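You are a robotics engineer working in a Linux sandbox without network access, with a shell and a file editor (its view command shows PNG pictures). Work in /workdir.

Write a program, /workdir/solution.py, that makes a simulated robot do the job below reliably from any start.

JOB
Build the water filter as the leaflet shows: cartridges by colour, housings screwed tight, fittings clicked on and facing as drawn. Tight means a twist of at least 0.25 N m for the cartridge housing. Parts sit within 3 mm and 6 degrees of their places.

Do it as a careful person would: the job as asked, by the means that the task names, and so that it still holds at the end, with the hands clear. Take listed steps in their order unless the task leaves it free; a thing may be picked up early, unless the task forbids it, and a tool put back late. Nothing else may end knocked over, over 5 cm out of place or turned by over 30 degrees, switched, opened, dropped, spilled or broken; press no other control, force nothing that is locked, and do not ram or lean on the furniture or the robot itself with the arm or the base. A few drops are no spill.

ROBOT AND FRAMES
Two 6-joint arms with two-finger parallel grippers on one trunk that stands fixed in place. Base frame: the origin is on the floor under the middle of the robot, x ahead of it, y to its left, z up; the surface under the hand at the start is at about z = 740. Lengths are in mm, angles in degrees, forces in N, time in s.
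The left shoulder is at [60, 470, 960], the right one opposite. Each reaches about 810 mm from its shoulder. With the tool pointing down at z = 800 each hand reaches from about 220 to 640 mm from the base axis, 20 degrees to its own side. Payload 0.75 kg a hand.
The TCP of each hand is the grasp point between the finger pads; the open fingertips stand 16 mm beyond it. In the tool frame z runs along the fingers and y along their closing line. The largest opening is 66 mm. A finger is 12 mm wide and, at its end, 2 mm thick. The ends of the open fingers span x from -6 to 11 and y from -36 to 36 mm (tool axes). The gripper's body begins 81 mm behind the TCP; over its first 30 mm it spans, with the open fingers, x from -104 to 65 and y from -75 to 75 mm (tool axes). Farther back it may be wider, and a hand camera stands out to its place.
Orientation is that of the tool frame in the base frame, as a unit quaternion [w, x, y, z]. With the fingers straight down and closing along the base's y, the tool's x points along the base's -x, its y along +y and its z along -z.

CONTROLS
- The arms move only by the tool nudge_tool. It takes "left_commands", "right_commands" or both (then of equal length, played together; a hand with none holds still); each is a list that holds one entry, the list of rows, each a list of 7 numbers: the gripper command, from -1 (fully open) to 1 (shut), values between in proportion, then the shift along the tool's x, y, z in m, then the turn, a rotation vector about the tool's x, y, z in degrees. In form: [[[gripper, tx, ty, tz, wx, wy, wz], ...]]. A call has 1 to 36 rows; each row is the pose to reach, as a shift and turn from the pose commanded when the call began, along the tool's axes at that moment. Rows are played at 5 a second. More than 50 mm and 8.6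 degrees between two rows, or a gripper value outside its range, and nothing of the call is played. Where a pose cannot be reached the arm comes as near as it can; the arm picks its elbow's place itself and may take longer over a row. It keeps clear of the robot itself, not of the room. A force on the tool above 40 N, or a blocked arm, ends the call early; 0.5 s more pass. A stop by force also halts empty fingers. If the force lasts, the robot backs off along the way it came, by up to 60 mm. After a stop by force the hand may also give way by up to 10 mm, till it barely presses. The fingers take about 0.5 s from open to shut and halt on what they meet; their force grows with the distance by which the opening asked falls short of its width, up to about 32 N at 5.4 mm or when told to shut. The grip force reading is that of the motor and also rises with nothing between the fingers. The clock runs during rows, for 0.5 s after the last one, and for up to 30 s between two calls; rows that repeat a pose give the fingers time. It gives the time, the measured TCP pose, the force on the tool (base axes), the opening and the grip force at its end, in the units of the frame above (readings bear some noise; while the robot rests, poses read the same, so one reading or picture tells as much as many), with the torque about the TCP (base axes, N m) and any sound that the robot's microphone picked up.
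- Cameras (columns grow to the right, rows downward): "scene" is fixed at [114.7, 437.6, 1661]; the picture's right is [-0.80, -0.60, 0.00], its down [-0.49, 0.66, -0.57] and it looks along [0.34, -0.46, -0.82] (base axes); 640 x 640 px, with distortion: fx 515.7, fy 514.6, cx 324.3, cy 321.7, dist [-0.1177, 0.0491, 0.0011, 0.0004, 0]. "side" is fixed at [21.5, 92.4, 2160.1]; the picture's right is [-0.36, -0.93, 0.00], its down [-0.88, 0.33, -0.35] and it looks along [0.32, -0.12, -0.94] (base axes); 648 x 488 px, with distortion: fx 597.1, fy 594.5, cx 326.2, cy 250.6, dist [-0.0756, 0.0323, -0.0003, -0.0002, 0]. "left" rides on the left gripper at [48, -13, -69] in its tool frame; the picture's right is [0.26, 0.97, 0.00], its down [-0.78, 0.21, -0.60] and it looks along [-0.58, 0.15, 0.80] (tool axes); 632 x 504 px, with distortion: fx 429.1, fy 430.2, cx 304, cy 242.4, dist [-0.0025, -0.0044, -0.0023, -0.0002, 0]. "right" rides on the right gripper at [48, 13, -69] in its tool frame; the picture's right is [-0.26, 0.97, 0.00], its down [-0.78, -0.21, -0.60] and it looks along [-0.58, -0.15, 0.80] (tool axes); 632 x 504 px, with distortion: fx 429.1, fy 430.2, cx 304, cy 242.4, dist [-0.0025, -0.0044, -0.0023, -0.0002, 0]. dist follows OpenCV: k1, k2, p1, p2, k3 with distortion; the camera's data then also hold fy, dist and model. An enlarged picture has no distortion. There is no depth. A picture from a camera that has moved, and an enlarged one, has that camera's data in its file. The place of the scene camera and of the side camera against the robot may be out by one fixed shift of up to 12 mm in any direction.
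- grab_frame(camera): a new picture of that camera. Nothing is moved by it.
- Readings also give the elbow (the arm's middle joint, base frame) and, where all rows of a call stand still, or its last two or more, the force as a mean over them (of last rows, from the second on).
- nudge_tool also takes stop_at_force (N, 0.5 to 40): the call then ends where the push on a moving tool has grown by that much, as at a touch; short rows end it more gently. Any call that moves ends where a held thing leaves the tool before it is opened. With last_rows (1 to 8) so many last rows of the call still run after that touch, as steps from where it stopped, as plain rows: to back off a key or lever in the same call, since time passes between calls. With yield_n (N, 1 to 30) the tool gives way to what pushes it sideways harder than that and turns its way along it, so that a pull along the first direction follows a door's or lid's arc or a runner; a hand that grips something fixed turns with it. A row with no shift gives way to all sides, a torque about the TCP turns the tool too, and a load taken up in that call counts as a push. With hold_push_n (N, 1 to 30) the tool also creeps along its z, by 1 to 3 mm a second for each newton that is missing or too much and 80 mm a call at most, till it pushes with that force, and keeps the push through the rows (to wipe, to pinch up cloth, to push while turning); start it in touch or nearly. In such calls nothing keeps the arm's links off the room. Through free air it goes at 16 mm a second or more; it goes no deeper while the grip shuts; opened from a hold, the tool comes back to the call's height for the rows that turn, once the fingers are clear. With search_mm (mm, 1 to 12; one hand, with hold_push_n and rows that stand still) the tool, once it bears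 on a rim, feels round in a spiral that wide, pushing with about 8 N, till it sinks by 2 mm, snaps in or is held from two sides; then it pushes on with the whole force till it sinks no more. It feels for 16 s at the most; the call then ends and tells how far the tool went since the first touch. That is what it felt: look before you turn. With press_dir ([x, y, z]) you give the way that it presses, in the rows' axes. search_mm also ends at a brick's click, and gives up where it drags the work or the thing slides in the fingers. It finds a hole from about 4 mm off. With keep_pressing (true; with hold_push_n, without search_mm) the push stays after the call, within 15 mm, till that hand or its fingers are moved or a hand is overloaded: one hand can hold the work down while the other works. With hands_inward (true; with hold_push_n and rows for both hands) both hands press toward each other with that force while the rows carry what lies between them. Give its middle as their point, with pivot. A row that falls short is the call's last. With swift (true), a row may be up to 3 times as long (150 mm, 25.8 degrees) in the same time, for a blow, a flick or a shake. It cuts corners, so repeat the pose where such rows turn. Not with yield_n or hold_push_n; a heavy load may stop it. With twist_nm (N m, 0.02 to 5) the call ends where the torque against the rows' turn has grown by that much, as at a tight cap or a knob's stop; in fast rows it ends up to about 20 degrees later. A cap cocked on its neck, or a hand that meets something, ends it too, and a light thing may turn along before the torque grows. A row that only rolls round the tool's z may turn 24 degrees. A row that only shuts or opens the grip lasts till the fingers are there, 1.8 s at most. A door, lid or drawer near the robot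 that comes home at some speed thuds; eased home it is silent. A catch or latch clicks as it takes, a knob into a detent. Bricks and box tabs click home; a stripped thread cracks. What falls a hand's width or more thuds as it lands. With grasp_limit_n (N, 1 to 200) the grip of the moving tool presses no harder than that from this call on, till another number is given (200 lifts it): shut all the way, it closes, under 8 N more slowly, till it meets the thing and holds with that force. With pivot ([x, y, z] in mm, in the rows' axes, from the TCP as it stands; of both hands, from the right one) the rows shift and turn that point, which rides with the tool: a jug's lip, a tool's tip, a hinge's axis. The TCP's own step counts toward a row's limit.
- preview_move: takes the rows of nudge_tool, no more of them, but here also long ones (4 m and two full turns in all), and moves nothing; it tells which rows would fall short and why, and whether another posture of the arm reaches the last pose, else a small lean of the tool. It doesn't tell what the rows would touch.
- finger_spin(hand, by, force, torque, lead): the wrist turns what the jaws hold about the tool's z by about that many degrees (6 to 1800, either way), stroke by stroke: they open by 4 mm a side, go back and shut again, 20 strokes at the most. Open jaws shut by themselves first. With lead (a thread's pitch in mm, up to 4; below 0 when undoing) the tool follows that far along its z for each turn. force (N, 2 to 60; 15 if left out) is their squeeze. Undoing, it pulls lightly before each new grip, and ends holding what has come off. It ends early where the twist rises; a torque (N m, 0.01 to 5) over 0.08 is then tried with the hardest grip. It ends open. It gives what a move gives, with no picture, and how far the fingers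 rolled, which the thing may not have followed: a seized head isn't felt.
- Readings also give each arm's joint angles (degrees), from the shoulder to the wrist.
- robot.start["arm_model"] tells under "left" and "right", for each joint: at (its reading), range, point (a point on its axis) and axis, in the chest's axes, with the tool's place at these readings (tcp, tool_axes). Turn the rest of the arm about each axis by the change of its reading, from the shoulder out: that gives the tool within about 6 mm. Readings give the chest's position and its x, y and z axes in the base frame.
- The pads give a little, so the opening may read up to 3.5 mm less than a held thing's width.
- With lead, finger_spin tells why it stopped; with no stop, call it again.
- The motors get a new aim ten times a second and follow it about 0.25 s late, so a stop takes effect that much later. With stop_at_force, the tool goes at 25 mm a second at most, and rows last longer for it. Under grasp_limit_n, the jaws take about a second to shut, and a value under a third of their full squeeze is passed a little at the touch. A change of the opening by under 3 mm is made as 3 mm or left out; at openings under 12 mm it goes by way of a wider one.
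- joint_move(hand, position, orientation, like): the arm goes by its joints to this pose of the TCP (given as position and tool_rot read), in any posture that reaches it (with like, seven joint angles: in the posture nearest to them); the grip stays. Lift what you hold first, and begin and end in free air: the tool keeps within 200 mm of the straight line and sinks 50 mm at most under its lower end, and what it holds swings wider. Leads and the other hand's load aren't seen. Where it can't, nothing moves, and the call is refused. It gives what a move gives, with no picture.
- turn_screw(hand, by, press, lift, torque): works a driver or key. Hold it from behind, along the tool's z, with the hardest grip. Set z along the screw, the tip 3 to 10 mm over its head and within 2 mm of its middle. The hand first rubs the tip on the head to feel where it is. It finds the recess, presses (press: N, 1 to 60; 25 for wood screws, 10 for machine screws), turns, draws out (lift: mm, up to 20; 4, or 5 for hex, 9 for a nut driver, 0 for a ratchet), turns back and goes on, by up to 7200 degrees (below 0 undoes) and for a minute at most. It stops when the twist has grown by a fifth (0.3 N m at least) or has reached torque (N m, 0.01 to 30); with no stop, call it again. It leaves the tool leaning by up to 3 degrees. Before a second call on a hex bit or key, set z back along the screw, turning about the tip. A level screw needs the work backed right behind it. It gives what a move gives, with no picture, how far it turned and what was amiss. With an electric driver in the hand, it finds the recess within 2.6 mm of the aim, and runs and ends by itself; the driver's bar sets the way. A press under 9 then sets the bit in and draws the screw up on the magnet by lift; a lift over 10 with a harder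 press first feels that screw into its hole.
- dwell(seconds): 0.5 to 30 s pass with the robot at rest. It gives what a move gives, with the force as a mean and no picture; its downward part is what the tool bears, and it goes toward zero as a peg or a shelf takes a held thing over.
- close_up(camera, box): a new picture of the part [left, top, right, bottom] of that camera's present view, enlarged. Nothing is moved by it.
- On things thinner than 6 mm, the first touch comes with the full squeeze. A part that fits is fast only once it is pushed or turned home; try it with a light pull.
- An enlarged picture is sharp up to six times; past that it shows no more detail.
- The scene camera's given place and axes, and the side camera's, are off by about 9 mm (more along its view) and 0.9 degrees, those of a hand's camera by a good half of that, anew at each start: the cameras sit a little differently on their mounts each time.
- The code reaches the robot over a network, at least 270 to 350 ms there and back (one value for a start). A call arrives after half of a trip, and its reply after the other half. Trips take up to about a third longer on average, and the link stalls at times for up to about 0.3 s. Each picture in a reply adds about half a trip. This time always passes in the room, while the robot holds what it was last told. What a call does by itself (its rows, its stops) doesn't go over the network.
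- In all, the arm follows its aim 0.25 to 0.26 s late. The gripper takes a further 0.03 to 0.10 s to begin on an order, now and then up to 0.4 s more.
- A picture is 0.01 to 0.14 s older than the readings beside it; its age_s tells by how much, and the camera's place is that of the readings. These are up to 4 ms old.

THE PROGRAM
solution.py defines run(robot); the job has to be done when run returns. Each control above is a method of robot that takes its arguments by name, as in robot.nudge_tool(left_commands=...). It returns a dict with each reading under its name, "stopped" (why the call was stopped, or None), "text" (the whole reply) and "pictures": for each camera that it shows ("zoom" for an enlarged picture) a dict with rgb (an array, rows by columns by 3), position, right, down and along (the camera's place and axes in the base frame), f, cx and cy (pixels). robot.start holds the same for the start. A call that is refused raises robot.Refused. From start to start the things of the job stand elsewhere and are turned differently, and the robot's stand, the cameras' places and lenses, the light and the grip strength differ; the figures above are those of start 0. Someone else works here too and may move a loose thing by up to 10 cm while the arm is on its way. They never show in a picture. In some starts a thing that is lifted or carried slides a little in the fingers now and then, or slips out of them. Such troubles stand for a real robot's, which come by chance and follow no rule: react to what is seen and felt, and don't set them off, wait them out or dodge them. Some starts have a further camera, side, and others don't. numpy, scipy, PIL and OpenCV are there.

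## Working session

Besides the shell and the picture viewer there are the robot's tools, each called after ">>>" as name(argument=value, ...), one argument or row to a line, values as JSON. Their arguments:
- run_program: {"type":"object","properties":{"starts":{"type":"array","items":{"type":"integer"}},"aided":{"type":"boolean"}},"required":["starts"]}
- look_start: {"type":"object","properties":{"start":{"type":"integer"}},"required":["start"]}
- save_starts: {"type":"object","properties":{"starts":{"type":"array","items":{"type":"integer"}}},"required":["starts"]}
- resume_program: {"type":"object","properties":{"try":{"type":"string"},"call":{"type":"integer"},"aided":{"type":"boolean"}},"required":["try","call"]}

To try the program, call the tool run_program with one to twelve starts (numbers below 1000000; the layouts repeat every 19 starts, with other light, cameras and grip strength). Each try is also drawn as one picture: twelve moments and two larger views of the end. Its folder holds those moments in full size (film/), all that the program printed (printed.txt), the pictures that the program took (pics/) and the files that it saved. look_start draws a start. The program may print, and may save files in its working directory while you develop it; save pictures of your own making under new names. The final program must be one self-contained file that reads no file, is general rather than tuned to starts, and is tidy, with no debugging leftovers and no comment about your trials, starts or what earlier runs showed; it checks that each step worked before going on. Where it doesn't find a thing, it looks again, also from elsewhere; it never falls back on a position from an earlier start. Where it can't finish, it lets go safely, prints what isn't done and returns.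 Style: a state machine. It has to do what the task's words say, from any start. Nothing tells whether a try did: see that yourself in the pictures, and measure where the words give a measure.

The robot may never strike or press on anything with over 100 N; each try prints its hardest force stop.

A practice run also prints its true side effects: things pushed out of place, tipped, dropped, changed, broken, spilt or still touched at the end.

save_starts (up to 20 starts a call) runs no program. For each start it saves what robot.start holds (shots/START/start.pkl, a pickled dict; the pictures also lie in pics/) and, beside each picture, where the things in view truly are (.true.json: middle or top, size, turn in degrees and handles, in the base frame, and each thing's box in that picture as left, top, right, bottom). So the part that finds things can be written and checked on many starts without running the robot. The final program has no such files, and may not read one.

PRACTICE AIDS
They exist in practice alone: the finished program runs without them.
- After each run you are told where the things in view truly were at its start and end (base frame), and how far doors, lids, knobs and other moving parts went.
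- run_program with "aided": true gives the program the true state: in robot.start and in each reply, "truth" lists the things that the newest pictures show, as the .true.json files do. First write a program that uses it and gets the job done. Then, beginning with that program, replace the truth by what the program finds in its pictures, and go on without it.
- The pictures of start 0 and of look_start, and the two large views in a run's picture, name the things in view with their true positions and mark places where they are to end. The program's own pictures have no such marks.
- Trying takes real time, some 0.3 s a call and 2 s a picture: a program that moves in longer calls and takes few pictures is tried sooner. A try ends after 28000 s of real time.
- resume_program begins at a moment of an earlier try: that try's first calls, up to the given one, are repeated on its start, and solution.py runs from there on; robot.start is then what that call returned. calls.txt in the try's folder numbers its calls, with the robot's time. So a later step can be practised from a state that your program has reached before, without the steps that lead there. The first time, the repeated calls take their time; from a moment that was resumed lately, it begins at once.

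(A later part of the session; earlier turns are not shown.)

```bash
cd /workdir && cat src/k_job.py
```

```text
# ---------------------------------------------------------------- the job

class Seat:
    """Where a kind of thing belongs on the base. It is let go so far above that; from there, it is clear
    of its host at travel and fits it closely below entry."""

    def __init__(self, step, kind, place, height, travel, above=0.0, entry=None):
        self.step, self.kind, self.travel, self.above = step, kind, travel, above
        self.entry = travel if entry is None else entry
        self.local = pose([*place, height])
        self.thing = None

    def pose(self, base):
        return base @ self.local

    def goal(self, base):
        return Places([equivalents(self.kind, shifted(self.pose(base), Z * self.above))], self.travel)


def leaflet(base):
    """The seats in the order of the leaflet's steps; within a step, the farthest first."""
    stations = [(x, 0) for x in STATIONS.values()]
    seats = [*(Seat(2, "seal", place, DECK, 0, 19) for place in stations),
             *(Seat(3, name, (x, 0), DECK + 14.6, 16.2) for name, x in STATIONS.items()),
             *(Seat(4, "plug", place, DECK + 89.6, 9.8) for place in stations),
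             *(Seat(5, "housing", place, DECK + 4.5, 101, 4, 6.1) for place in stations),
             Seat(6, "strainer", INLET, DECK + 1.5, 13.3),
             Seat(7, "gauge", GAUGE_PIN, DECK, 15.8), Seat(7, "elbow", INLET, DECK, 23.4),
             Seat(8, "collar", CAP_PIN, DECK, 23.8), Seat(8, "collar", TAP_PIN, DECK, 23.8),
             Seat(9, "cap", CAP_PIN, DECK + 9, 14.8), Seat(9, "faucet", TAP_PIN, DECK + 9, 14.8)]
    return sorted(seats, key=lambda seat: (seat.step, -norm(seat.pose(base)[:3, 3] - list(SHOULDER.values())).min()))


PUSHES = {"plug": (5,), **dict.fromkeys(("gauge", "elbow", "cap", "faucet"), (12, 17, 22, 27))}
CLICKING = set(PUSHES) - {"plug"}
TALL = {*STATIONS, "plug", "housing", "gauge", "faucet"}
LOOKOUTS = ((330, 130), (330, 430), (580, 500), (620, 200))
PATIENCE = 10


class Job:
    """The state machine: each state is a method that returns the next one."""

    def __init__(self, robot):
        self.worker = Worker(robot)
        self.world = self.worker.world
        self.seats = []
        self.seat = self.goal = self.thing = self.transfer = self.target = None
        self.last_place, self.sought = None, set()
        self.mishaps = self.searches = self.presses = 0

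    def run(self):
        state = self.survey
        while state:
            try:
                state = state()
            except Mishap as mishap:
                print(f"Setback: {mishap}.")
                self.mishaps += 1
                state = self.recover if self.mishaps < PATIENCE + 3 else None
        self.report()

    def report(self):
        undone = [f"step {seat.step}: {seat.kind}" for seat in self.seats if not seat.thing]
        if not self.seats:
            print("Not done: the base was not found, so nothing is built.")
        else:
            print("Not done: " + ", ".join(undone) + "." if undone else "The water filter is built.")

    # Finding things

    def survey(self):
        """Finds the base, learns the errors of the arms from it, and finds all other things."""
        worker, world = self.worker, self.world
        for arm in worker.arms:
            arm.follow([PARK])
        views = []
        for arm in worker.arms:
            worker.use(arm)
            views += worker.look_from(SURVEY)
        world.base.pose = spot_base(views)
        if world.base.pose is None:
            raise Mishap("the base is not seen")
        for arm in worker.arms[::-1]:
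            worker.use(arm)
            place = world.base.pose[:3, 3]
            views += worker.look_round(place + unit(SHOULDER[arm.hand] - place) * [50, 50, 0] + Z * DECK, 8)
        base, _ = calibrate(worker.rig.arms, views, world.base.pose)
        world.move_base(base)
        world.find(views)
        worker.travel(PARK)
        worker.scene_known = calibrate_scene(worker.rig, world.base.pose, world.others(world.base))
        self.seats = leaflet(world.base.pose)
        return self.choose

    def search(self):
        """Looks for what is missing round the place of the last work; the next time, over the whole table."""
        worker, world = self.worker, self.world
        self.searches += 1 if self.last_place is not None else 2
        views = worker.look_round(self.last_place, 4) if self.last_place is not None else []
        if self.searches > 1:
            for arm in sorted(worker.arms, key=lambda arm: arm is not worker.arm):
                worker.use(arm)
                for x, y in LOOKOUTS:
                    views += worker.look_round(np.array([x, y * np.sign(SHOULDER[arm.hand][1]), TABLE]), 3)
                views += worker.look_from(SURVEY if self.searches > 2 else [])
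        world.locate_base(views)
        world.review(views)
        world.find(views, True, 0.48 if self.searches > 1 else 0.62)
        if self.searches > 1:
            self.sought = world.missing()
            if any(thing.kind == self.seat.kind for thing in self.sought):
                raise Mishap(f"the {self.seat.kind} is not found")
        return self.choose

    def locate(self):
        """Looks at the base again after something that may have pushed it."""
        self.world.locate_base(self.worker.look_round(self.world.base.centre, 2))
        return self.choose

    # Choosing the next move

    @property
    def waiting(self):
        return [seat for seat in self.seats if not seat.thing]

    def choose(self):
        """Takes the next seat of the leaflet and plans the next move for it."""
        world = self.world
        if not self.waiting or self.mishaps >= PATIENCE:
            return self.finish
        self.seat = self.waiting[0]
        self.goal = self.seat.goal(world.base.pose)
        for thing in world.of("housing"):
            if thing.seat is self.seat:
                self.thing = thing
                return self.tighten
        things = [thing for thing in world.of(self.seat.kind) if not thing.seat]
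        if world.missing() - (self.sought - set(things)):
            return self.search
        things = [thing for thing in things if norm(thing.pose[:2, 3] - self.goal.poses[0, 0, :2, 3]) < 35] or things
        bare = [thing for thing in things if not world.covers(thing)]
        options = self.rescues() or self.moves(bare) or self.clearings(things) or self.moves(things)
        if not options:
            things[0].pose = None
            raise Mishap(f"there is no way to move the {self.seat.kind}")
        self.thing, self.transfer = min(options, key=lambda option: option[1].cost)
        return self.pick

    def moves(self, things):
        plans = [(thing, plan(self.worker.arms, self.world, thing, self.goal, Terrain(self.world, thing))) for thing in things]
        return [(thing, transfer) for thing, transfer in plans if transfer]

    def put_aside(self, thing, away_from=None):
        """The move, if any, that brings a thing to where it can wait for its turn."""
        world, base, waiting = self.world, self.world.base.pose, self.waiting
        turn = [seat.kind for seat in waiting].index(thing.kind)
        ahead = Terrain(world, thing, more=[(SHAPES[seat.kind], seat.pose(base)) for seat in waiting[:turn]])
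        transfer = plan(self.worker.arms, world, thing, waiting[turn].goal(base), Terrain(world, thing), ahead, away_from)
        return [(thing, transfer)] if transfer else []

    def rescues(self):
        """The move of a thing behind the base that the next part would shut off."""
        world, seat = self.world, self.seat
        if seat.kind in TALL:
            terrains = [Terrain(world, *world.loose(), more=more)
                        for more in ((), [(SHAPES[seat.kind], seat.pose(world.base.pose))])]
            for thing in world.loose():
                if thing.centre[0] > world.base.pose[0, 3] and any(later.kind == thing.kind for later in self.waiting[1:]):
                    now, then = (pick_cost(self.worker.arms, thing, terrain).min() for terrain in terrains)
                    if then > now + 1.5 and (options := self.put_aside((world.covers(thing) or [thing])[0])):
                        return options
        return []

    def clearings(self, things):
        """The move of a loose thing that is in the way of those wanted."""
        world = self.world
        for thing in things:
            near = sorted(world.loose(thing), key=lambda other: norm(other.centre - thing.centre))[:3]
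            for other in world.covers(thing) or near:
                if plan(self.worker.arms, world, thing, self.goal, Terrain(world, thing, other)):
                    if options := self.put_aside(other, thing.centre):
                        return options
        return []

    # Moving a thing

    @property
    def clicked(self):
        return self.worker.rig.clicked and self.thing.kind in CLICKING and self.transfer.places is self.goal

    def pick(self):
        self.last_place, self.target = self.thing.centre, None
        return self.carry if self.worker.pick(self.thing, self.transfer) else self.choose

    def carry(self):
        self.target = self.worker.carry(self.transfer)
        self.last_place = self.target[:3, 3]
        return self.mount if self.transfer.places is self.goal else self.set_down

    def set_down(self):
        worker, places = self.worker, self.transfer.places
        if places.host:
            local = inverse(places.host.pose) @ self.target
            self.target = worker.insert(places.host, local, places.travel, places.travel) @ LEANING
            worker.arm.relax()
        else:
            worker.set_down(self.target)
        worker.let_go(self.transfer.opening)
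        self.thing.travel = places.travel
        worker.observe(self.thing, self.target)
        return self.choose

    def mount(self):
        worker, seat, base = self.worker, self.seat, self.world.base
        local = inverse(base.pose) @ self.target
        self.presses = 0
        if seat.kind == "seal":
            worker.poise_seal(local)
        else:
            target = worker.insert(base, local, seat.travel, seat.entry)
            if seat.kind in CLICKING:
                target = worker.line_up(base, local)
            worker.push_home(target, PUSHES.get(seat.kind, ()))
            if seat.kind in CLICKING and not self.clicked:
                raise Mishap(f"the {seat.kind} does not click")
        return self.release

    def release(self):
        if self.seat.kind != "seal":
            self.worker.arm.relax()
        self.worker.let_go(self.transfer.opening)
        if self.seat.kind != "housing":
            return self.check
        self.thing.seat, self.thing.pose = self.seat, self.seat.pose(self.world.base.pose)
        return self.tighten

    def tighten(self):
        if not self.worker.screw(self.thing):
            self.thing.seat, self.thing.pose, self.thing.travel = None, None, self.seat.travel
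            raise Mishap("the housing does not get tight")
        self.accept()
        return self.locate

    def press(self):
        self.presses += 1
        self.worker.press_seal(self.seat.pose(self.world.base.pose), (self.target @ self.worker.hold)[:3, :3])
        return self.check

    def check(self):
        """Looks whether the part sits in its place; in doubt, from other sides too."""
        worker, world, thing, seat = self.worker, self.world, self.thing, self.seat
        released, thing.pose = thing.pose, seat.pose(world.base.pose)
        if self.clicked:
            self.accept()
            return self.locate
        view = worker.arm.look()
        fit, sits = worker.inspect([view], thing, seat.pose(worker.regard_host(view, world.base)), released)
        if not sits and (fit.quality < 0.85 or thing.kind != "seal"):
            views = worker.look_round(thing.centre, 3)
            world.locate_base(views)
            fit, sits = worker.inspect(views, thing, seat.pose(world.base.pose), released)
        if sits:
            self.accept()
            return self.choose
        thing.pose, thing.travel = (fit.pose if fit.quality > 0.45 else None), seat.travel
        if thing.kind == "seal" and thing.pose is not None and self.presses < 3:
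            return self.press
        raise Mishap(f"the {thing.kind} does not sit right")

    def accept(self):
        self.thing.seat, self.seat.thing = self.seat, self.thing
        self.thing.pose = self.seat.pose(self.world.base.pose)
        self.mishaps = self.searches = 0

    # Ending a move that went wrong, and the job

    def recover(self):
        """Frees the hand; a load that it still has is put down on the table."""
        worker, transfer = self.worker, self.transfer
        worker.arm.relax()
        if worker.load and worker.arm.width < 0.6 * transfer.width:
            self.last_place, worker.load = np.r_[worker.load_pose[:2, 3], TABLE], None
        if worker.load and self.clicked:
            return self.release
        if worker.load and self.mishaps <= PATIENCE:
            if self.target is not None:
                rise = transfer.places.travel + 25 - worker.height_over(self.target)
                worker.arm.glide(shifted(worker.arm.tool, Z * np.clip(rise, 0, 125)))
            self.target = None
            if option := refuge(worker.arm, self.world, worker.load, worker.hold, transfer.width, transfer.opening):
                self.transfer = option
                return self.carry
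        worker.back_off()
        return self.locate if self.seats else self.survey if self.mishaps < 3 else self.finish

    def finish(self):
        self.worker.travel(PARK)


def run(robot):
    Job(robot).run()
```

```bash
cd /workdir && cat src/f_arm.py src/g_calibration.py
```

```text
# ---------------------------------------------------------------- the arms

ERROR_SPREAD = np.array([2.0] * 6 + [4.0] * 3 + [0.5] * 3 + [4.0] * 3 + [0.3] * 3)
JOINT_STIFFNESS = np.array([43, 265, 227, 78, 37, 10.4])
RUN_UP = np.array([0.2, 0.6, 0.7, 0.4, 0.5, 0.4])


class Mishap(Exception):
    """Something did not go as planned."""


def slack(hand, q):
    """Middle and half width of the band in which each joint rests beside its aim."""
    T, elbow, wrist, axes = chain(hand, q)
    reach = (np.array([elbow, wrist, T[:3, 3]]) - SHOULDER[hand])[:, :2] @ unit((wrist - SHOULDER[hand])[:2])
    shoulder = max(reach @ [1.1e-3, 1.55e-3, 1.0e-3], 0.4)
    forearm = (reach - reach[0]) @ [0, 1.55e-3, 1.0e-3]
    roll, pitch = axes[3:5] @ np.cross(Z, T[:3, 2])
    middle = np.array([0, 0.15 + 0.93 * shoulder, 0.36 * forearm, 0.44 * roll, 0.06 + 0.24 * pitch, 0])
    return middle, np.array([0.15, 0.3 + 0.61 * shoulder, 0.45, 0.12, 0.2, 0.13])


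def stride(hand, a, b, pace):
    """How many rows a move of the joints takes, at so many mm to the row."""
    T = forward(hand, np.linspace(a, b, 9))
    steps = difference(T[:-1], T[1:]) * 8
    return max(norm(steps[:, :3]).max() / pace, norm(steps[:, 3:]).max() / 7.5, abs(b - a).max() / 9)


class Arm:
    """One arm: its readings, the errors of these readings, and moves that allow for its friction."""

    def __init__(self, rig, hand):
        self.rig, self.hand = rig, hand
        self.errors = np.zeros(18)
        self.grip = -1.0
        self.read(rig.robot.start)
        self.aim, self.doubt = self.q, 1.0
        self.mount = inverse(forward(hand, self.q)) @ View(rig.robot.start["pictures"][hand]).given

    def read(self, reply):
        """Takes the joint angles, sharpened by the finer reading of the pose."""
        w, x, y, z = reply[self.hand + "_tool_rot"]
        T = pose(reply[self.hand + "_position"], Rotation.from_quat([x, y, z, w]).as_matrix())
        q = np.delete(np.array(reply[self.hand + "_joint angles"], float), 2)
        weight = np.array([20, 20, 20, 12, 12, 12.0])
        J = jacobian(self.hand, q) * weight[:, None]
        miss = difference(forward(self.hand, q), T) * weight
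        self.q = q + np.linalg.solve(J.T @ J + 900 * np.eye(6), J.T @ miss)
        self.width = reply[self.hand + "_grip_width"]
        self.force = np.array(reply[self.hand + "_contact_force"])
        self.torque = np.array(reply[self.hand + "_ft_torque"])

    def stand(self, errors):
        return moved(np.eye(4), errors[12:], SHOULDER[self.hand])

    def tool_at(self, q, errors=None):
        errors = self.errors if errors is None else errors
        return self.stand(errors) @ forward(self.hand, q + errors[:6])

    def lens(self, errors=None):
        """The pose of the hand's camera in the tool frame."""
        return moved(self.mount, (self.errors if errors is None else errors)[6:12], self.mount[:3, 3])

    def camera_at(self, q):
        return self.tool_at(q) @ self.lens()

    def joints(self, T):
        """The joint readings at which the tool truly has these poses."""
        return joints_for(self.hand, inverse(self.stand(self.errors)) @ T) - self.errors[:6]

    @property
    def tool(self):
        return self.tool_at(self.q)

    @property
    def shape(self):
        return hand_shape(self.hand, round(self.width))

    def look(self):
        """A picture from the hand's camera."""
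        view = View(self.rig.call("grab_frame", camera=self.hand)["pictures"][self.hand])
        view.arm, view.q, view.pose = self, self.q, self.camera_at(self.q)
        view.screens = [(fingers_shape(round(self.width)), self.tool)]
        return view

    def send(self, aims, **options):
        """Plays joint aims as rows; a stop on the way is a mishap."""
        for first in range(0, len(aims), 36):
            part = np.array(aims[first:first + 36])
            steps = inverse(forward(self.hand, self.aim)) @ forward(self.hand, part)
            rows = np.c_[np.full(len(part), self.grip), steps[:, :3, 3] / 1000, rot_vector(steps)]
            reply = self.rig.call("nudge_tool", **{self.hand + "_commands": [rows.tolist()]}, **options)
            self.aim = part[-1]
            if reply["stopped"] or "out of reach" in reply["text"]:
                self.aim, self.doubt = self.q - slack(self.hand, self.q)[0], 8.0
                raise Mishap(reply["stopped"] or "the arm fell short")

    def follow(self, path, pace=35.0, push=None, free=True, **options):
        """Goes through joint readings, each aim set past the friction; push is a force on top of that."""
        if not (joint_margin(np.array(path)) > -4).all():
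            raise Mishap("a pose is out of reach")
        middle, half = slack(self.hand, self.q)
        side = np.clip((self.aim + middle - self.q) / half, -1, 1)
        aims, last = [self.aim], self.q

        def head_for(q):
            middle, half = slack(self.hand, q)
            aim = q - middle + half * side
            if push is not None:
                aim += push @ jacobian(self.hand, q)[:3] / 1000 / np.radians(np.radians(JOINT_STIFFNESS))
            count = max(stride(self.hand, aims[-1], aim, 42 if push is None else 14), stride(self.hand, last, q, pace))
            aims.extend(np.linspace(aims[-1], aim, int(count) + 2)[1:])

        for index, q in enumerate(path):
            moving = abs(q - last) > 0.05
            side = np.where(moving, np.sign(q - last), side)
            if index == 0:
                head_for(last)
            head_for(q)
            last = q
        self.doubt += 0.08 + min(abs(last - self.q).max() / 40, 1)
        self.send(aims[1:] + aims[-1:], **options)
        if free and push is None:
            middle, half = slack(self.hand, self.q)
            found = (self.aim + middle - self.q) / half
            self.doubt /= 1 + self.doubt
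            self.aim = self.aim + self.doubt * half * (np.where(moving, side, np.clip(found, -1, 1)) - found)

    def line(self, T, step=8.0):
        """Joint readings along the straight way to a tool pose."""
        start = self.tool
        way = difference(start, T)
        count = int(max(norm(way[:3]) / step, norm(way[3:]) / 5)) + 1
        return self.joints(np.array([moved(start, way * k / count, start[:3, 3]) for k in range(1, count + 1)]))

    def glide(self, T, step=8.0, **options):
        self.follow(self.line(T, step), **options)

    def settle(self, T, point=TIP, within=(0.9, 1.5), way=-Z, tries=4):
        """Brings a point of the tool within (level, height) of a pose. Each try takes the same run-up,
        so that every joint ends on a known side of its friction."""
        goal = self.joints(T)
        run_up = self.joints(shifted(T, -5 * way)) - goal
        run_up = np.where(run_up < 0, -1, 1) * np.maximum(abs(run_up), RUN_UP)
        for _ in range(tries):
            miss = difference(self.tool, T, point)
            if norm(miss[:2]) < within[0] and abs(miss[2]) < within[1] and norm(miss[3:]) < 0.9:
                return
            self.follow([*self.line(self.tool_at(goal + run_up)), goal])
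        if norm(difference(self.tool, T, point)[:3]) > 6:
            raise Mishap("the hand is held up")

    def relax(self):
        """Takes the aim back to where friction alone holds the joints."""
        middle, half = slack(self.hand, self.q)
        aim = self.q - middle + np.clip(self.aim + middle - self.q, -half, half) / 2
        self.send(np.linspace(self.aim, aim, int(stride(self.hand, self.aim, aim, 42)) + 2)[1:])

    def seek(self):
        """Lets the robot feel round for a hole under the load. Only a stop tells where that leaves the aim,
        so a seek in vain is followed by a light touch."""
        down = -forward(self.hand, self.aim)[2, :3]
        with suppress(Mishap):
            self.send([self.aim] * 6, hold_push_n=6, search_mm=4, press_dir=down.tolist())
            self.send([joints_for(self.hand, shifted(forward(self.hand, self.aim), -Z * depth)) for depth in (3, 6, 9)],
                      stop_at_force=0.5)
            self.aim, self.doubt = self.q, 8.0

    def jaws(self, width, limit=200.0, rows=3):
        self.grip = float(np.clip(1 - 2 * width / OPEN, -1, 1))
        self.send([self.aim] * rows, grasp_limit_n=limit)


class Rig:
    """The robot, with both arms kept up to date by every reply."""

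    def __init__(self, robot):
        self.robot, self.clicked = robot, False
        self.arms = {hand: Arm(self, hand) for hand in HANDS}
        self.scene = View(robot.start["pictures"]["scene"])

    def call(self, control, **arguments):
        try:
            reply = getattr(self.robot, control)(**arguments)
        except self.robot.Refused as refusal:
            raise Mishap(f"a call was refused: {refusal}") from refusal
        self.clicked |= "snap" in reply["text"] or "click" in reply["text"]
        for arm in self.arms.values():
            if arm.hand + "_position" in reply:
                arm.read(reply)
        return reply

    def overlook(self, point, radius):
        """An enlarged picture from the scene camera of what lies round a point."""
        scene = self.scene
        half = scene.size * np.clip(radius * scene.scale(point) / scene.size.min(), 1 / 12, 0.45)
        middle = np.clip(scene.pixels(point), half, scene.size - half)
        box = np.r_[middle - half, middle + half].round().astype(int).tolist()
        view = View(self.call("close_up", camera="scene", box=box)["pictures"]["zoom"])
        view.pose, view.screens = scene.pose, [(arm.shape, arm.tool) for arm in self.arms.values()]
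        return view


# ---------------------------------------------------------------- calibration

def viewpoints(arm, target, distances, tilts):
    """Joint readings at which the hand's camera sees a point just beyond the fingertips."""
    lens = arm.lens()
    sight = lens[:3, :3] @ unit([0, -0.25, 1])
    tilt, azimuth, roll, distance = (a.ravel() for a in np.meshgrid(
        tilts, np.arange(0, 360, 30), np.arange(0, 360, 30), distances))
    R = about(2, azimuth) @ about(1, 180 - tilt) @ about(2, roll) @ align(sight, Z)
    q = arm.joints(pose(target - R @ lens[:3, 3] - (R @ sight) * distance[:, None], R))
    return q[joint_margin(q) > 6]


def solve_errors(arms, sights, base):
    """Fits the errors of the arms and the base's place to sights: {view: (base as seen, weight)}."""
    groups = []
    for hand in HANDS:
        views = [view for view in sights if view.arm is arms[hand]]
        if views:
            groups.append((arms[hand], views, np.array([view.q for view in views]),
                           *map(np.array, zip(*(sights[view] for view in views)))))

    def placed(x):
        return moved(base, np.r_[x[-3:-1], 0, 0, 0, x[-1]], base[:3, 3])

    def residuals(x):
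        errors = dict(zip(HANDS, x[:36].reshape(2, 18)))
        rows = [x[:36] / np.tile(ERROR_SPREAD, 2), x[36:] / 30]
        for arm, _, q, seen, weight in groups:
            cameras = arm.tool_at(q, errors[arm.hand]) @ arm.lens(errors[arm.hand])
            rows.append((weight @ difference(cameras @ seen, placed(x), SHAPES["base"].centre)[..., None]).ravel())
        return np.concatenate(rows)

    start = np.r_[arms["left"].errors, arms["right"].errors, 0, 0, 0]
    result = least_squares(residuals, start, loss="soft_l1", f_scale=2.5, max_nfev=12)
    for hand, errors in zip(HANDS, result.x[:36].reshape(2, 18)):
        arms[hand].errors = errors
    views = [view for group in groups for view in group[1]]
    return placed(result.x), dict(zip(views, norm(result.fun[39:].reshape(-1, 6))))


def sight_base(view, base, reach):
    """The base as one view shows it and the weight of that sight, or None."""
    shape = SHAPES["base"]
    view.pose = view.arm.camera_at(view.q)
    starts = [T for _, T in search([view], shape, base, reach, np.arange(-8, 9, 2))] if reach else [base]
    fit = best(fit_pose([view], shape, T, np.full(6, 0.02), reach=8) for T in starts)
    fit = fit_pose([view], shape, fit.pose, np.full(6, 0.001))
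    if fit.quality < 0.62 or fit.seen < 0.25:
        return None
    spread = np.linalg.inv(fit.information + 1e-4 * np.eye(6)) + np.diag([0.25] * 3 + [0.08] * 3) ** 2
    return inverse(view.pose) @ fit.pose, np.linalg.cholesky(np.linalg.inv(spread)).T


def spot_base(views):
    """The rough pose of the base, from the first view that shows it clearly, or None."""
    shape, fits = SHAPES["base"], []
    for view in views:
        for score, T in Overhead([view]).candidates("base", 0, 3):
            if score > 0.2:
                fit = fit_pose([view], shape, search([view], shape, T, 15, range(-6, 7, 2))[0][1], np.full(6, 0.02), reach=8)
                if fit.seen > 0.6 and fit.quality > 0.6:
                    fits.append(fit)
        if any(fit.quality > 0.76 for fit in fits):
            break
    return levelled(best(fits).pose, TABLE) if fits else None


def calibrate(arms, views, base):
    """Finds the errors of the arms from their views of the base; returns its pose and the good views."""
    shown = {view: len(Outline(view, SHAPES["base"], base)) for view in views}
    sights = {}
    for view in sorted(views, key=shown.get, reverse=True):
        known = sum(other.arm is view.arm for other in sights)
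        sight = shown[view] > 100 and sight_base(view, base, 70 if known < 3 else 25)
        if sight:
            sights[view] = sight
            base, _ = solve_errors(arms, sights, base)
    for limit in (12, 7):
        sights = {view: sight for view in views if (sight := sight_base(view, base, 0))}
        if not sights:
            break
        base, misses = solve_errors(arms, sights, base)
        sights = {view: sight for view, sight in sights.items() if misses[view] < limit}
        base, _ = solve_errors(arms, sights, base)
    for view in views:
        view.pose = view.arm.camera_at(view.q)
        view.screens = [(view.screens[0][0], view.arm.tool_at(view.q))]
    return base, list(sights)


def calibrate_scene(rig, base, others):
    """Finds from the base where the scene camera truly is; tells whether that has worked."""
    shape, stiffness = SHAPES["base"], np.array([0.004] * 3 + [1.2] * 3)
    view = rig.overlook(apply(base, shape.centre), 230)
    fit = best(fit_pose([view], shape, T, stiffness, reach=8, anchor=base)
               for _, T in search([view], shape, base, 70, (-2, 0, 2)))
    others = [(other, fit.pose @ inverse(base) @ T) for other, T in others]
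    fit = fit_pose([view], shape, fit.pose, stiffness, others, anchor=base)
    if fit.quality > 0.45:
        rig.scene.pose = base @ inverse(fit.pose) @ view.pose
    return fit.quality > 0.45
```

```bash
cd /workdir && cat src/d_vision.py src/c_parts.py
```

```text
# ---------------------------------------------------------------- vision

class View:
    """A picture with the pose of its camera."""

    def __init__(self, picture):
        self.rgb = np.ascontiguousarray(picture["rgb"], np.uint8)
        self.size = np.array(self.rgb.shape[1::-1])
        self.focal = np.array([picture["f"], picture.get("fy", picture["f"])], float)
        self.middle = np.array([picture["cx"], picture["cy"]], float)
        self.lens = np.array(picture.get("dist", np.zeros(5)), float)
        u, _, v = np.linalg.svd(np.array([picture["right"], picture["down"], picture["along"]]).T)
        self.given = pose(picture["position"], u @ v)
        self.pose = self.given
        self.screens = []
        tints = tint(self.rgb[::8, ::8]).reshape(-1, 3)
        self.wood = WOOD
        for width in (0.14, 0.08, 0.08):
            near = (norm(tints[:, :2] - self.wood[:2]) < width) & (tints[:, 2] > 4)
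            self.wood = np.median(tints[near], 0) if near.mean() > 0.05 else self.wood
        self.wood = self.wood.astype(np.float32)

    @property
    def eye(self):
        return self.pose[:3, 3]

    def pixels(self, points):
        q = (points - self.eye) @ self.pose[:3, :3]
        x = q[..., :2] / np.maximum(q[..., 2:], 1e-2)
        if self.lens.any():
            k1, k2, p1, p2, k3 = self.lens
            r, a, b = np.minimum(dot(x, x), 2), x[..., 0], x[..., 1]
            x = x * (1 + r * (k1 + r * (k2 + r * k3)))[..., None] + np.stack(
                [2 * p1 * a * b + p2 * (r + 2 * a * a), p1 * (r + 2 * b * b) + 2 * p2 * a * b], -1)
        return x * self.focal + self.middle

    def rays(self, pixels):
        x = (np.asarray(pixels, float) - self.middle) / self.focal
        x = cv2.undistortPoints(x.reshape(-1, 1, 2), np.eye(3), self.lens)[:, 0]
        return np.c_[x, np.ones(len(x))] @ self.pose[:3, :3].T

    def on_level(self, pixels, height):
        rays = self.rays(pixels)
        return self.eye + rays * (height - self.eye[2]) / np.minimum(rays[:, 2:], -1e-3)

    def scale(self, point):
        """Pixels for each mm at a point."""
        return self.focal[0] / max((point - self.eye) @ self.pose[:3, 2], 10)

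    def inside(self, pixels, border=4):
        return ((pixels >= border) & (pixels < self.size - 1 - border)).all(-1)

    def hidden(self, points, others, grow=1.0):
        """Which points lie behind the other things, given as (shape, pose)."""
        hidden = np.zeros(len(points), bool)
        rays = unit(points - self.eye)
        for shape, T in [*others, *self.screens]:
            centre = apply(T, shape.centre) - self.eye
            near = ~hidden & (norm(np.cross(rays, centre)) < shape.size + 3)
            if near.any():
                into = inverse(T)
                start = points[near] - rays[near] * (grow + 1.5)
                hidden[near] = shape.hides(apply(into, start), apply(into, self.eye), grow)
        return hidden

    def sample(self, pixels):
        pixels = pixels.astype(np.float32)
        return cv2.remap(self.rgb, pixels[..., 0], pixels[..., 1], cv2.INTER_LINEAR,
                         borderMode=cv2.BORDER_REPLICATE).astype(np.float32)

    def likeness(self, rgb, colour):
        """How well pixels match a colour, in the light or in the shade; chrome may mirror anything."""
        tints = tint(rgb) - self.wood
        match = np.maximum(likeness(tints, colour), 0.9 * likeness(tints + np.float32(Z * 0.6), colour))
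        return np.maximum(match, 0.6 * (colour == COLOURS.index("chrome")))


class Outline:
    """The edge samples of a shape at a pose that a view should show."""

    def __init__(self, view, shape, T, others=()):
        points, along, outward, colours, shown = shape.edges(apply(inverse(T), view.eye))
        index = np.flatnonzero(shown)
        self.whole = max(len(index), 1)
        points = apply(T, points[index])
        pixels = view.pixels(points)
        keep = view.inside(pixels)
        keep[keep] = ~view.hidden(points[keep], others)
        self.index = index[keep]
        self.points, self.pixels, self.colours = points[keep], pixels[keep], colours[self.index]
        along, outward = (view.pixels(self.points + 0.05 * v[self.index] @ T[:3, :3].T) - self.pixels
                          for v in (along, outward))
        normals = unit(np.c_[along[:, 1], -along[:, 0]])
        self.normals = normals * np.where(dot(outward, normals) < 0, -1, 1)[:, None]
        self.view = view

    def __len__(self):
        return len(self.index)

    def measure(self, reach, depth):
        """Offset along each normal to the likeliest edge within reach, its contrast, and how well
        the colour fits at that depth within it."""
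        steps = np.arange(-reach - depth, reach + 3, dtype=float)
        line = self.pixels[:, None] + self.normals[:, None] * steps[:, None]
        along = self.normals[:, None, ::-1] * [1.5, -1.5]
        profile = sum(self.view.sample(line + k * along) for k in (-1, 0, 1)) / 3
        colour = self.view.likeness(profile[:, :2 * reach + 1], self.colours[:, None])
        profile, steps = profile[:, depth - 2:], steps[depth:-2]
        slope = norm(profile[:, 2:] - profile[:, :-2]) * 160 / (profile[:, 1:-1].mean(2) + 40)
        before, here, after = slope[:, :-2], slope[:, 1:-1], slope[:, 2:]
        peaks = here * (here >= after) * (here > before)
        best = (np.sqrt(np.minimum(peaks, 60)) * (0.4 + colour) * np.exp(-(steps / reach) ** 2)).argmax(1)
        pick = np.arange(len(best)), best
        bend = np.minimum(before[pick] - 2 * here[pick] + after[pick], -1e-6)
        return steps[best] + np.clip((before[pick] - after[pick]) / (2 * bend), -1, 1), peaks[pick], colour[pick]

    def gradient(self, centre):
        """Pixels along each normal for each mm and degree that the shape moves."""
        base = self.pixels
        shift = np.stack([dot(self.view.pixels(self.points + 0.01 * e) - base, self.normals) / 0.01
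                          for e in np.eye(3)], 1)
        return np.hstack([shift, np.radians(np.cross(self.points - centre, shift))])


class Fit:
    """A fitted pose, the share of edges that agree with it, and its information matrix."""

    def __init__(self, T, quality=0.0, seen=0.0, information=np.zeros((6, 6))):
        self.pose, self.quality, self.seen, self.information = T, quality, seen, information


def fit_pose(views, shape, T, stiffness, others=(), reach=4.0, anchor=None, rounds=8, pivot=None):
    """Moves a shape onto the edges in the views; stiffness ties it, about a pivot, to the anchor pose.
    The outline may also swell a little, so that its size is not taken for its distance."""
    anchor, pivot = T if anchor is None else anchor, shape.centre if pivot is None else pivot
    stiffness = np.diag(np.r_[stiffness, 16] + 1e-3)
    fit = Fit(T)
    for share in np.minimum(np.geomspace(1.4, 0.15, rounds), 1):
        centre = apply(T, pivot)
        rows, whole = [], 0
        for view in views:
            outline = Outline(view, shape, T, others)
            whole += outline.whole
            if len(outline):
                scale = view.scale(apply(T, shape.centre))
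                span = int(np.clip(reach * share * scale, 3, 30))
                fine = max(1.0, 0.3 * scale)
                sizes = np.tile([scale, max(span / 4, 0.8 * fine), fine], (len(outline), 1))
                rows.append(np.c_[outline.gradient(centre), sizes, *outline.measure(span, int(2.5 + 0.6 * scale))])
        if sum(map(len, rows)) < 10:
            return Fit(T)
        rows = np.vstack(rows)
        J, (spread, fine, offset, contrast, colour) = rows[:, :7], rows[:, 7:].T
        pull = stiffness @ np.r_[difference(T, anchor, pivot), 0]
        step = np.zeros(7)
        for _ in range(4):
            weight = np.minimum(contrast / 20, 1) * (0.3 + 0.7 * colour) / 4 / (spread ** 2 + (offset - J @ step) ** 2)
            information = J.T @ (J * weight[:, None])
            step = np.linalg.solve(information + stiffness, J.T @ (weight * offset) + pull)
        T = moved(T, step[:6], centre)
        agree = (abs(offset - J @ step) < 1.2 * fine) & (contrast > 6)
        fit = Fit(T, (agree * (0.4 + 0.6 * colour)).mean(), len(rows) / whole, information[:6, :6])
    return fit


def best(fits):
    return max(fits, key=lambda fit: fit.quality)


# ---------------------------------------------------------------- the kit

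DECK = 30.0
STATIONS = {"sediment": -84.0, "carbon": 0.0, "resin": 84.0}
WRAPS = {"sediment": "pale", "carbon": "black", "resin": "orange"}
INLET, GAUGE_PIN, TAP_PIN, CAP_PIN = (-152, 30), (-152, -30), (152, 30), (152, -30)


def pin(radius, low, high, bevel=0.8):
    return [(0, low), (radius, low), (radius, high - bevel), (radius - bevel, high), (0, high)]


def base_shape():
    shape = Shape(4.0)
    for name, x in STATIONS.items():
        shape.lathe(pin(21.2, 0, 14.6), "grey", pose([x, 0, DECK]))
        shape.lathe(pin(6.27, 14.6, 30.8, 1.2), "grey", pose([x, 0, DECK]))
        shape.patch([(x + a, b, DECK + 0.2) for a, b in ((-20.1, -50), (20.1, -50), (20.1, -35.8), (-20.1, -35.8))],
                    WRAPS[name])
    shape.lathe(pin(6.8, 0, 15.8), "brass", pose([*GAUGE_PIN, DECK]))
    shape.lathe(pin(10.35, 0, 14.8)[:-1] + [(6.15, 14.8), (6.15, 10)], "grey", pose([*INLET, DECK]), [4])
    for place in (TAP_PIN, CAP_PIN):
        shape.lathe(pin(6.8, 0, 23.8), "grey", pose([*place, DECK]))
    for out, half, length in ((X, 179.6, 48), (-X, 179.6, 48), (Y, 57.6, 170), (-Y, 57.6, 170)):
        middle, along = out * (half - 5.3) + Z * (DECK - 5.3), np.cross(Z, out) * length
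        shape.limb(middle - along, middle + along, (5.3, 5.3), "white", facing=out + Z * 0.8)
    shape.mark([(x, y, DECK) for x in range(-170, 171, 20) for y in (-29, 30, 46) if abs(x) < 135 or y > 40], "white")
    shape.solids.append(Hull([(x * (180 - cut), y * (58 - cut), z) for x in (1, -1) for y in (1, -1)
                              for cut, z in ((0.5, 0), (0.5, DECK - 5.5), (5.5, DECK))]))
    return shape.finish()


def cartridge_shape(colour):
    return (Shape().lathe([(6.8, 4), (6.8, 0), (17.4, 0), (18, 0.6), (18, 4.7), (0, 4.7)], "white", creases=[1])
            .lathe([(17.9, 4.7), (17.9, 80.1)], colour)
            .lathe([(0, 80.1), (18, 80.1), (18, 84.2), (17.4, 84.8), (6.8, 84.8), (6.8, 81)], "white", creases=[4])
            .finish())


def housing_shape():
    return (Shape(4.0).lathe([(21.6, 3), (21.6, 0), (26.9, 0), (27.7, 0.8), (27.7, 14), (0, 14)], "blue", creases=[1])
            .lathe([(25.3, 14), (25.3, 91.6)], "glass")
            .lathe([(0, 91.6), (27.5, 91.6), (27.5, 106.9), (26, 110.4), (16, 112.2), (0, 113.2)], "blue").finish())


def gauge_shape():
    dial = pose([0, 0, 45], about(0, -90))
    return (Shape(2.5).lathe([(7.3, 3), (7.3, 0), (12.5, 0), (13, 0.5), (13, 17.6), (11.3, 17.6), (6.1, 27.5)],
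                             "brass", creases=[1])
            .lathe([(0, -8), (20.9, -8), (20.9, 6.2), (19, 8.1), (0, 8.1)], "black", dial)
            .lathe([(0, -8.1), (18, -8.1), (19, -8.1)], "white", dial, [1])
            .mark(apply(dial, about(2, np.arange(0, 360, 10))[..., 0] * 14 - Z * 8), "white").finish())


def elbow_shape():
    nozzle = pose([0, 0, 33.8], about(1, -90))
    return (Shape(2.0).lathe([(10.9, 3), (10.9, 0), (15, 0), (15.5, 0.5), (15.5, 37.9), (10.9, 43.9), (0, 43.9)],
                             "grey", creases=[1])
            .lathe([(8, 13), (8, 28), (0, 28)], "grey", nozzle)
            .lathe([(6.8, 28), (6.8, 31.8), (0, 31.8)], "blue", nozzle).finish())


def faucet_shape():
    path = [(0, 32.6), (0, 96), (1.2, 103.1), (5.5, 112), (13.5, 119.9), (24.8, 124.4), (33, 124.8), (44, 124.8),
            (54.7, 123), (62.4, 114.9), (65, 107), (65, 84.6)]
    return (Shape().lathe([(7.2, 3), (7.2, 0), (15.3, 0), (15.8, 0.5), (15.8, 28), (5.3, 32.6)], "chrome", creases=[1])
            .tube([(x, 0, z) for x, z in path], 5.3, "chrome")
            .lathe([(5.3, -1), (5.3, 0), (0, 0)], "chrome", pose([65, 0, 84.6], about(0, 180))).finish())


def leaflet_shape():
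    card = [(0, 210, 0), (0, -210, 0), (150, -210, 268), (150, 210, 268)]
    shape = Shape(12.0).patch(card, "white")
    shape.solids.append(Hull(card + [(193, y, 0) for y in (210, -210)]))
    return shape.finish()


def rack_shape():
    shape = Shape(5.0).block((-70, 70), (-105, 105), (0, 16), "any")
    for y in (-75, -25, 25, 75):
        shape.lathe([(9, 16.1), (6.7, 16.1), (6.7, 14)], "any", pose([-45, y, 0]), [1])
        shape.mark([(-45, y, 16)], "dark")
    for y in (-68, 0, 68):
        shape.mark(about(2, np.arange(0, 360, 45))[..., 0] * 25 + [22.5, y, 27], "red")
    shape.solids.append(Hull.box((12, 33), (-102, 102), (16, 24)))
    return shape.finish()


SHAPES = {
    "leaflet": leaflet_shape(),
    "rack": rack_shape(),
    "base": base_shape(),
    **{name: cartridge_shape(colour) for name, colour in WRAPS.items()},
    "housing": housing_shape(),
    "gauge": gauge_shape(),
    "elbow": elbow_shape(),
    "faucet": faucet_shape(),
    "seal": Shape().lathe([(21.9, 1), (21.9, 0), (27.7, 0), (27.7, 4.6), (21.9, 4.6), (21.9, 0), (23, 0)],
                          "red", bore=21.9).finish(),
    "plug": Shape(2.0).lathe([(0, 0), (5.6, 0), (6.2, 0.6), (6.2, 9.8), (11.4, 9.8), (11.4, 18.9), (10.4, 19.9),
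                              (0, 19.9)], "green").finish(),
    "strainer": Shape(2.0).lathe([(0, 0), (5.2, 0), (5.8, 0.6), (5.8, 13.3)], "any")
    .lathe([(0, 13.3), (9.8, 13.3), (9.8, 21.4), (9.3, 21.9), (4.8, 21.9), (4.8, 17)], "yellow", creases=[4]).finish(),
    "cap": Shape(2.5).lathe([(7.3, 3), (7.3, 0), (14.5, 0), (14.5, 21.3), (11, 24.8), (0, 24.8)],
                            "blue", creases=[1]).finish(),
    "collar": Shape(2.5).lathe([(7.3, 4), (7.3, 0), (17.8, 0), (17.4, 9), (7.3, 9), (7.3, 5)],
                               "chrome", creases=[1, 2, 3, 4], bore=7.3).finish(),
    "stand": Shape().lathe([(0, 0), (35, 0), (35, 10.4), (6.7, 10.4), (6.7, 24.7), (0, 24.7)],
                           "chrome", creases=[2]).finish(),
}

ROUND = {*STATIONS, "housing", "seal", "plug", "strainer", "cap", "collar", "stand"}
COUNTS = {"seal": 3, "plug": 3, "housing": 3, "collar": 2}


def resting(kind, tilt=0.0, roll=0.0, height=0.0):
    """The pose, over the origin, of a thing that rests tipped so far on a top of that height."""
    T = pose(R=about(1, tilt) @ about(2, roll))
    low = apply(T, SHAPES[kind].cloud)[:, 2].min()
    return shifted(T, np.r_[-apply(T, SHAPES[kind].centre)[:2], height - low])


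# The ways in which a thing can rest: upright first, then as (tilt, roll).
TIPPED = {
    **{name: [(90, 0)] for name in STATIONS},
    "housing": [(90, 0), (180, 0)],
    "plug": [(62, 0), (180, 0)],
    "strainer": [(72, 0), (180, 0)],
    "cap": [(90, 0), (180, 0)],
    "gauge": [(96.2, 90), (96.2, -90)],
    "elbow": [(90, 105.8), (90, -105.8), (180, 0)],
    "faucet": [(96.4, 90), (96.4, -90)],
}
RESTS = {kind: [resting(kind, *way) for way in [(0, 0), *TIPPED.get(kind, [])]] for kind in SHAPES}
ON_STAND, STAND_PIN = pose(Z * 10.4), 14.3
LEANING = pose(Z * 1.8, about(1, 4.5))

OPEN = 66.0
TIP = np.array([3.0, 0, 16])
FINGER = np.array([(x, y, z) for z, xs, ys in (
    (16.3, (-1, 8), (0, 2)), (-30, (-17, 21), (4,)), (-30, (-9, 13), (25,)), (-47, (-24, 28), (5.5,)),
    (-47, (-20, 24), (28.5,)), (-73, (-24, 28), (8, 28.5))) for x in xs for y in ys])


@lru_cache(None)
def fingers_shape(width):
    return Shape(solids=[Hull((FINGER + Y * width / 2) * [1, sign, 1]) for sign in (1, -1)]).finish()


@lru_cache(None)
def hand_shape(hand, width):
    side = 13 if hand == "right" else -13
    return Shape(solids=fingers_shape(width).solids + [
        Hull.box((-25, 24), (-76, 76), (-100, -73)),
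        Hull([(x, side + y, z) for x, z in ((56, -66), (38, -79), (68, -83), (51, -96)) for y in (-13, 13)]),
        Hull.box((-40, 55), (-24, 24), (-135, -95)),
        Hull.box((-104, -40), (-26, 26), (-140, -95)),
        Cylinder(np.eye(4), 38, -220, -135)]).finish()
```

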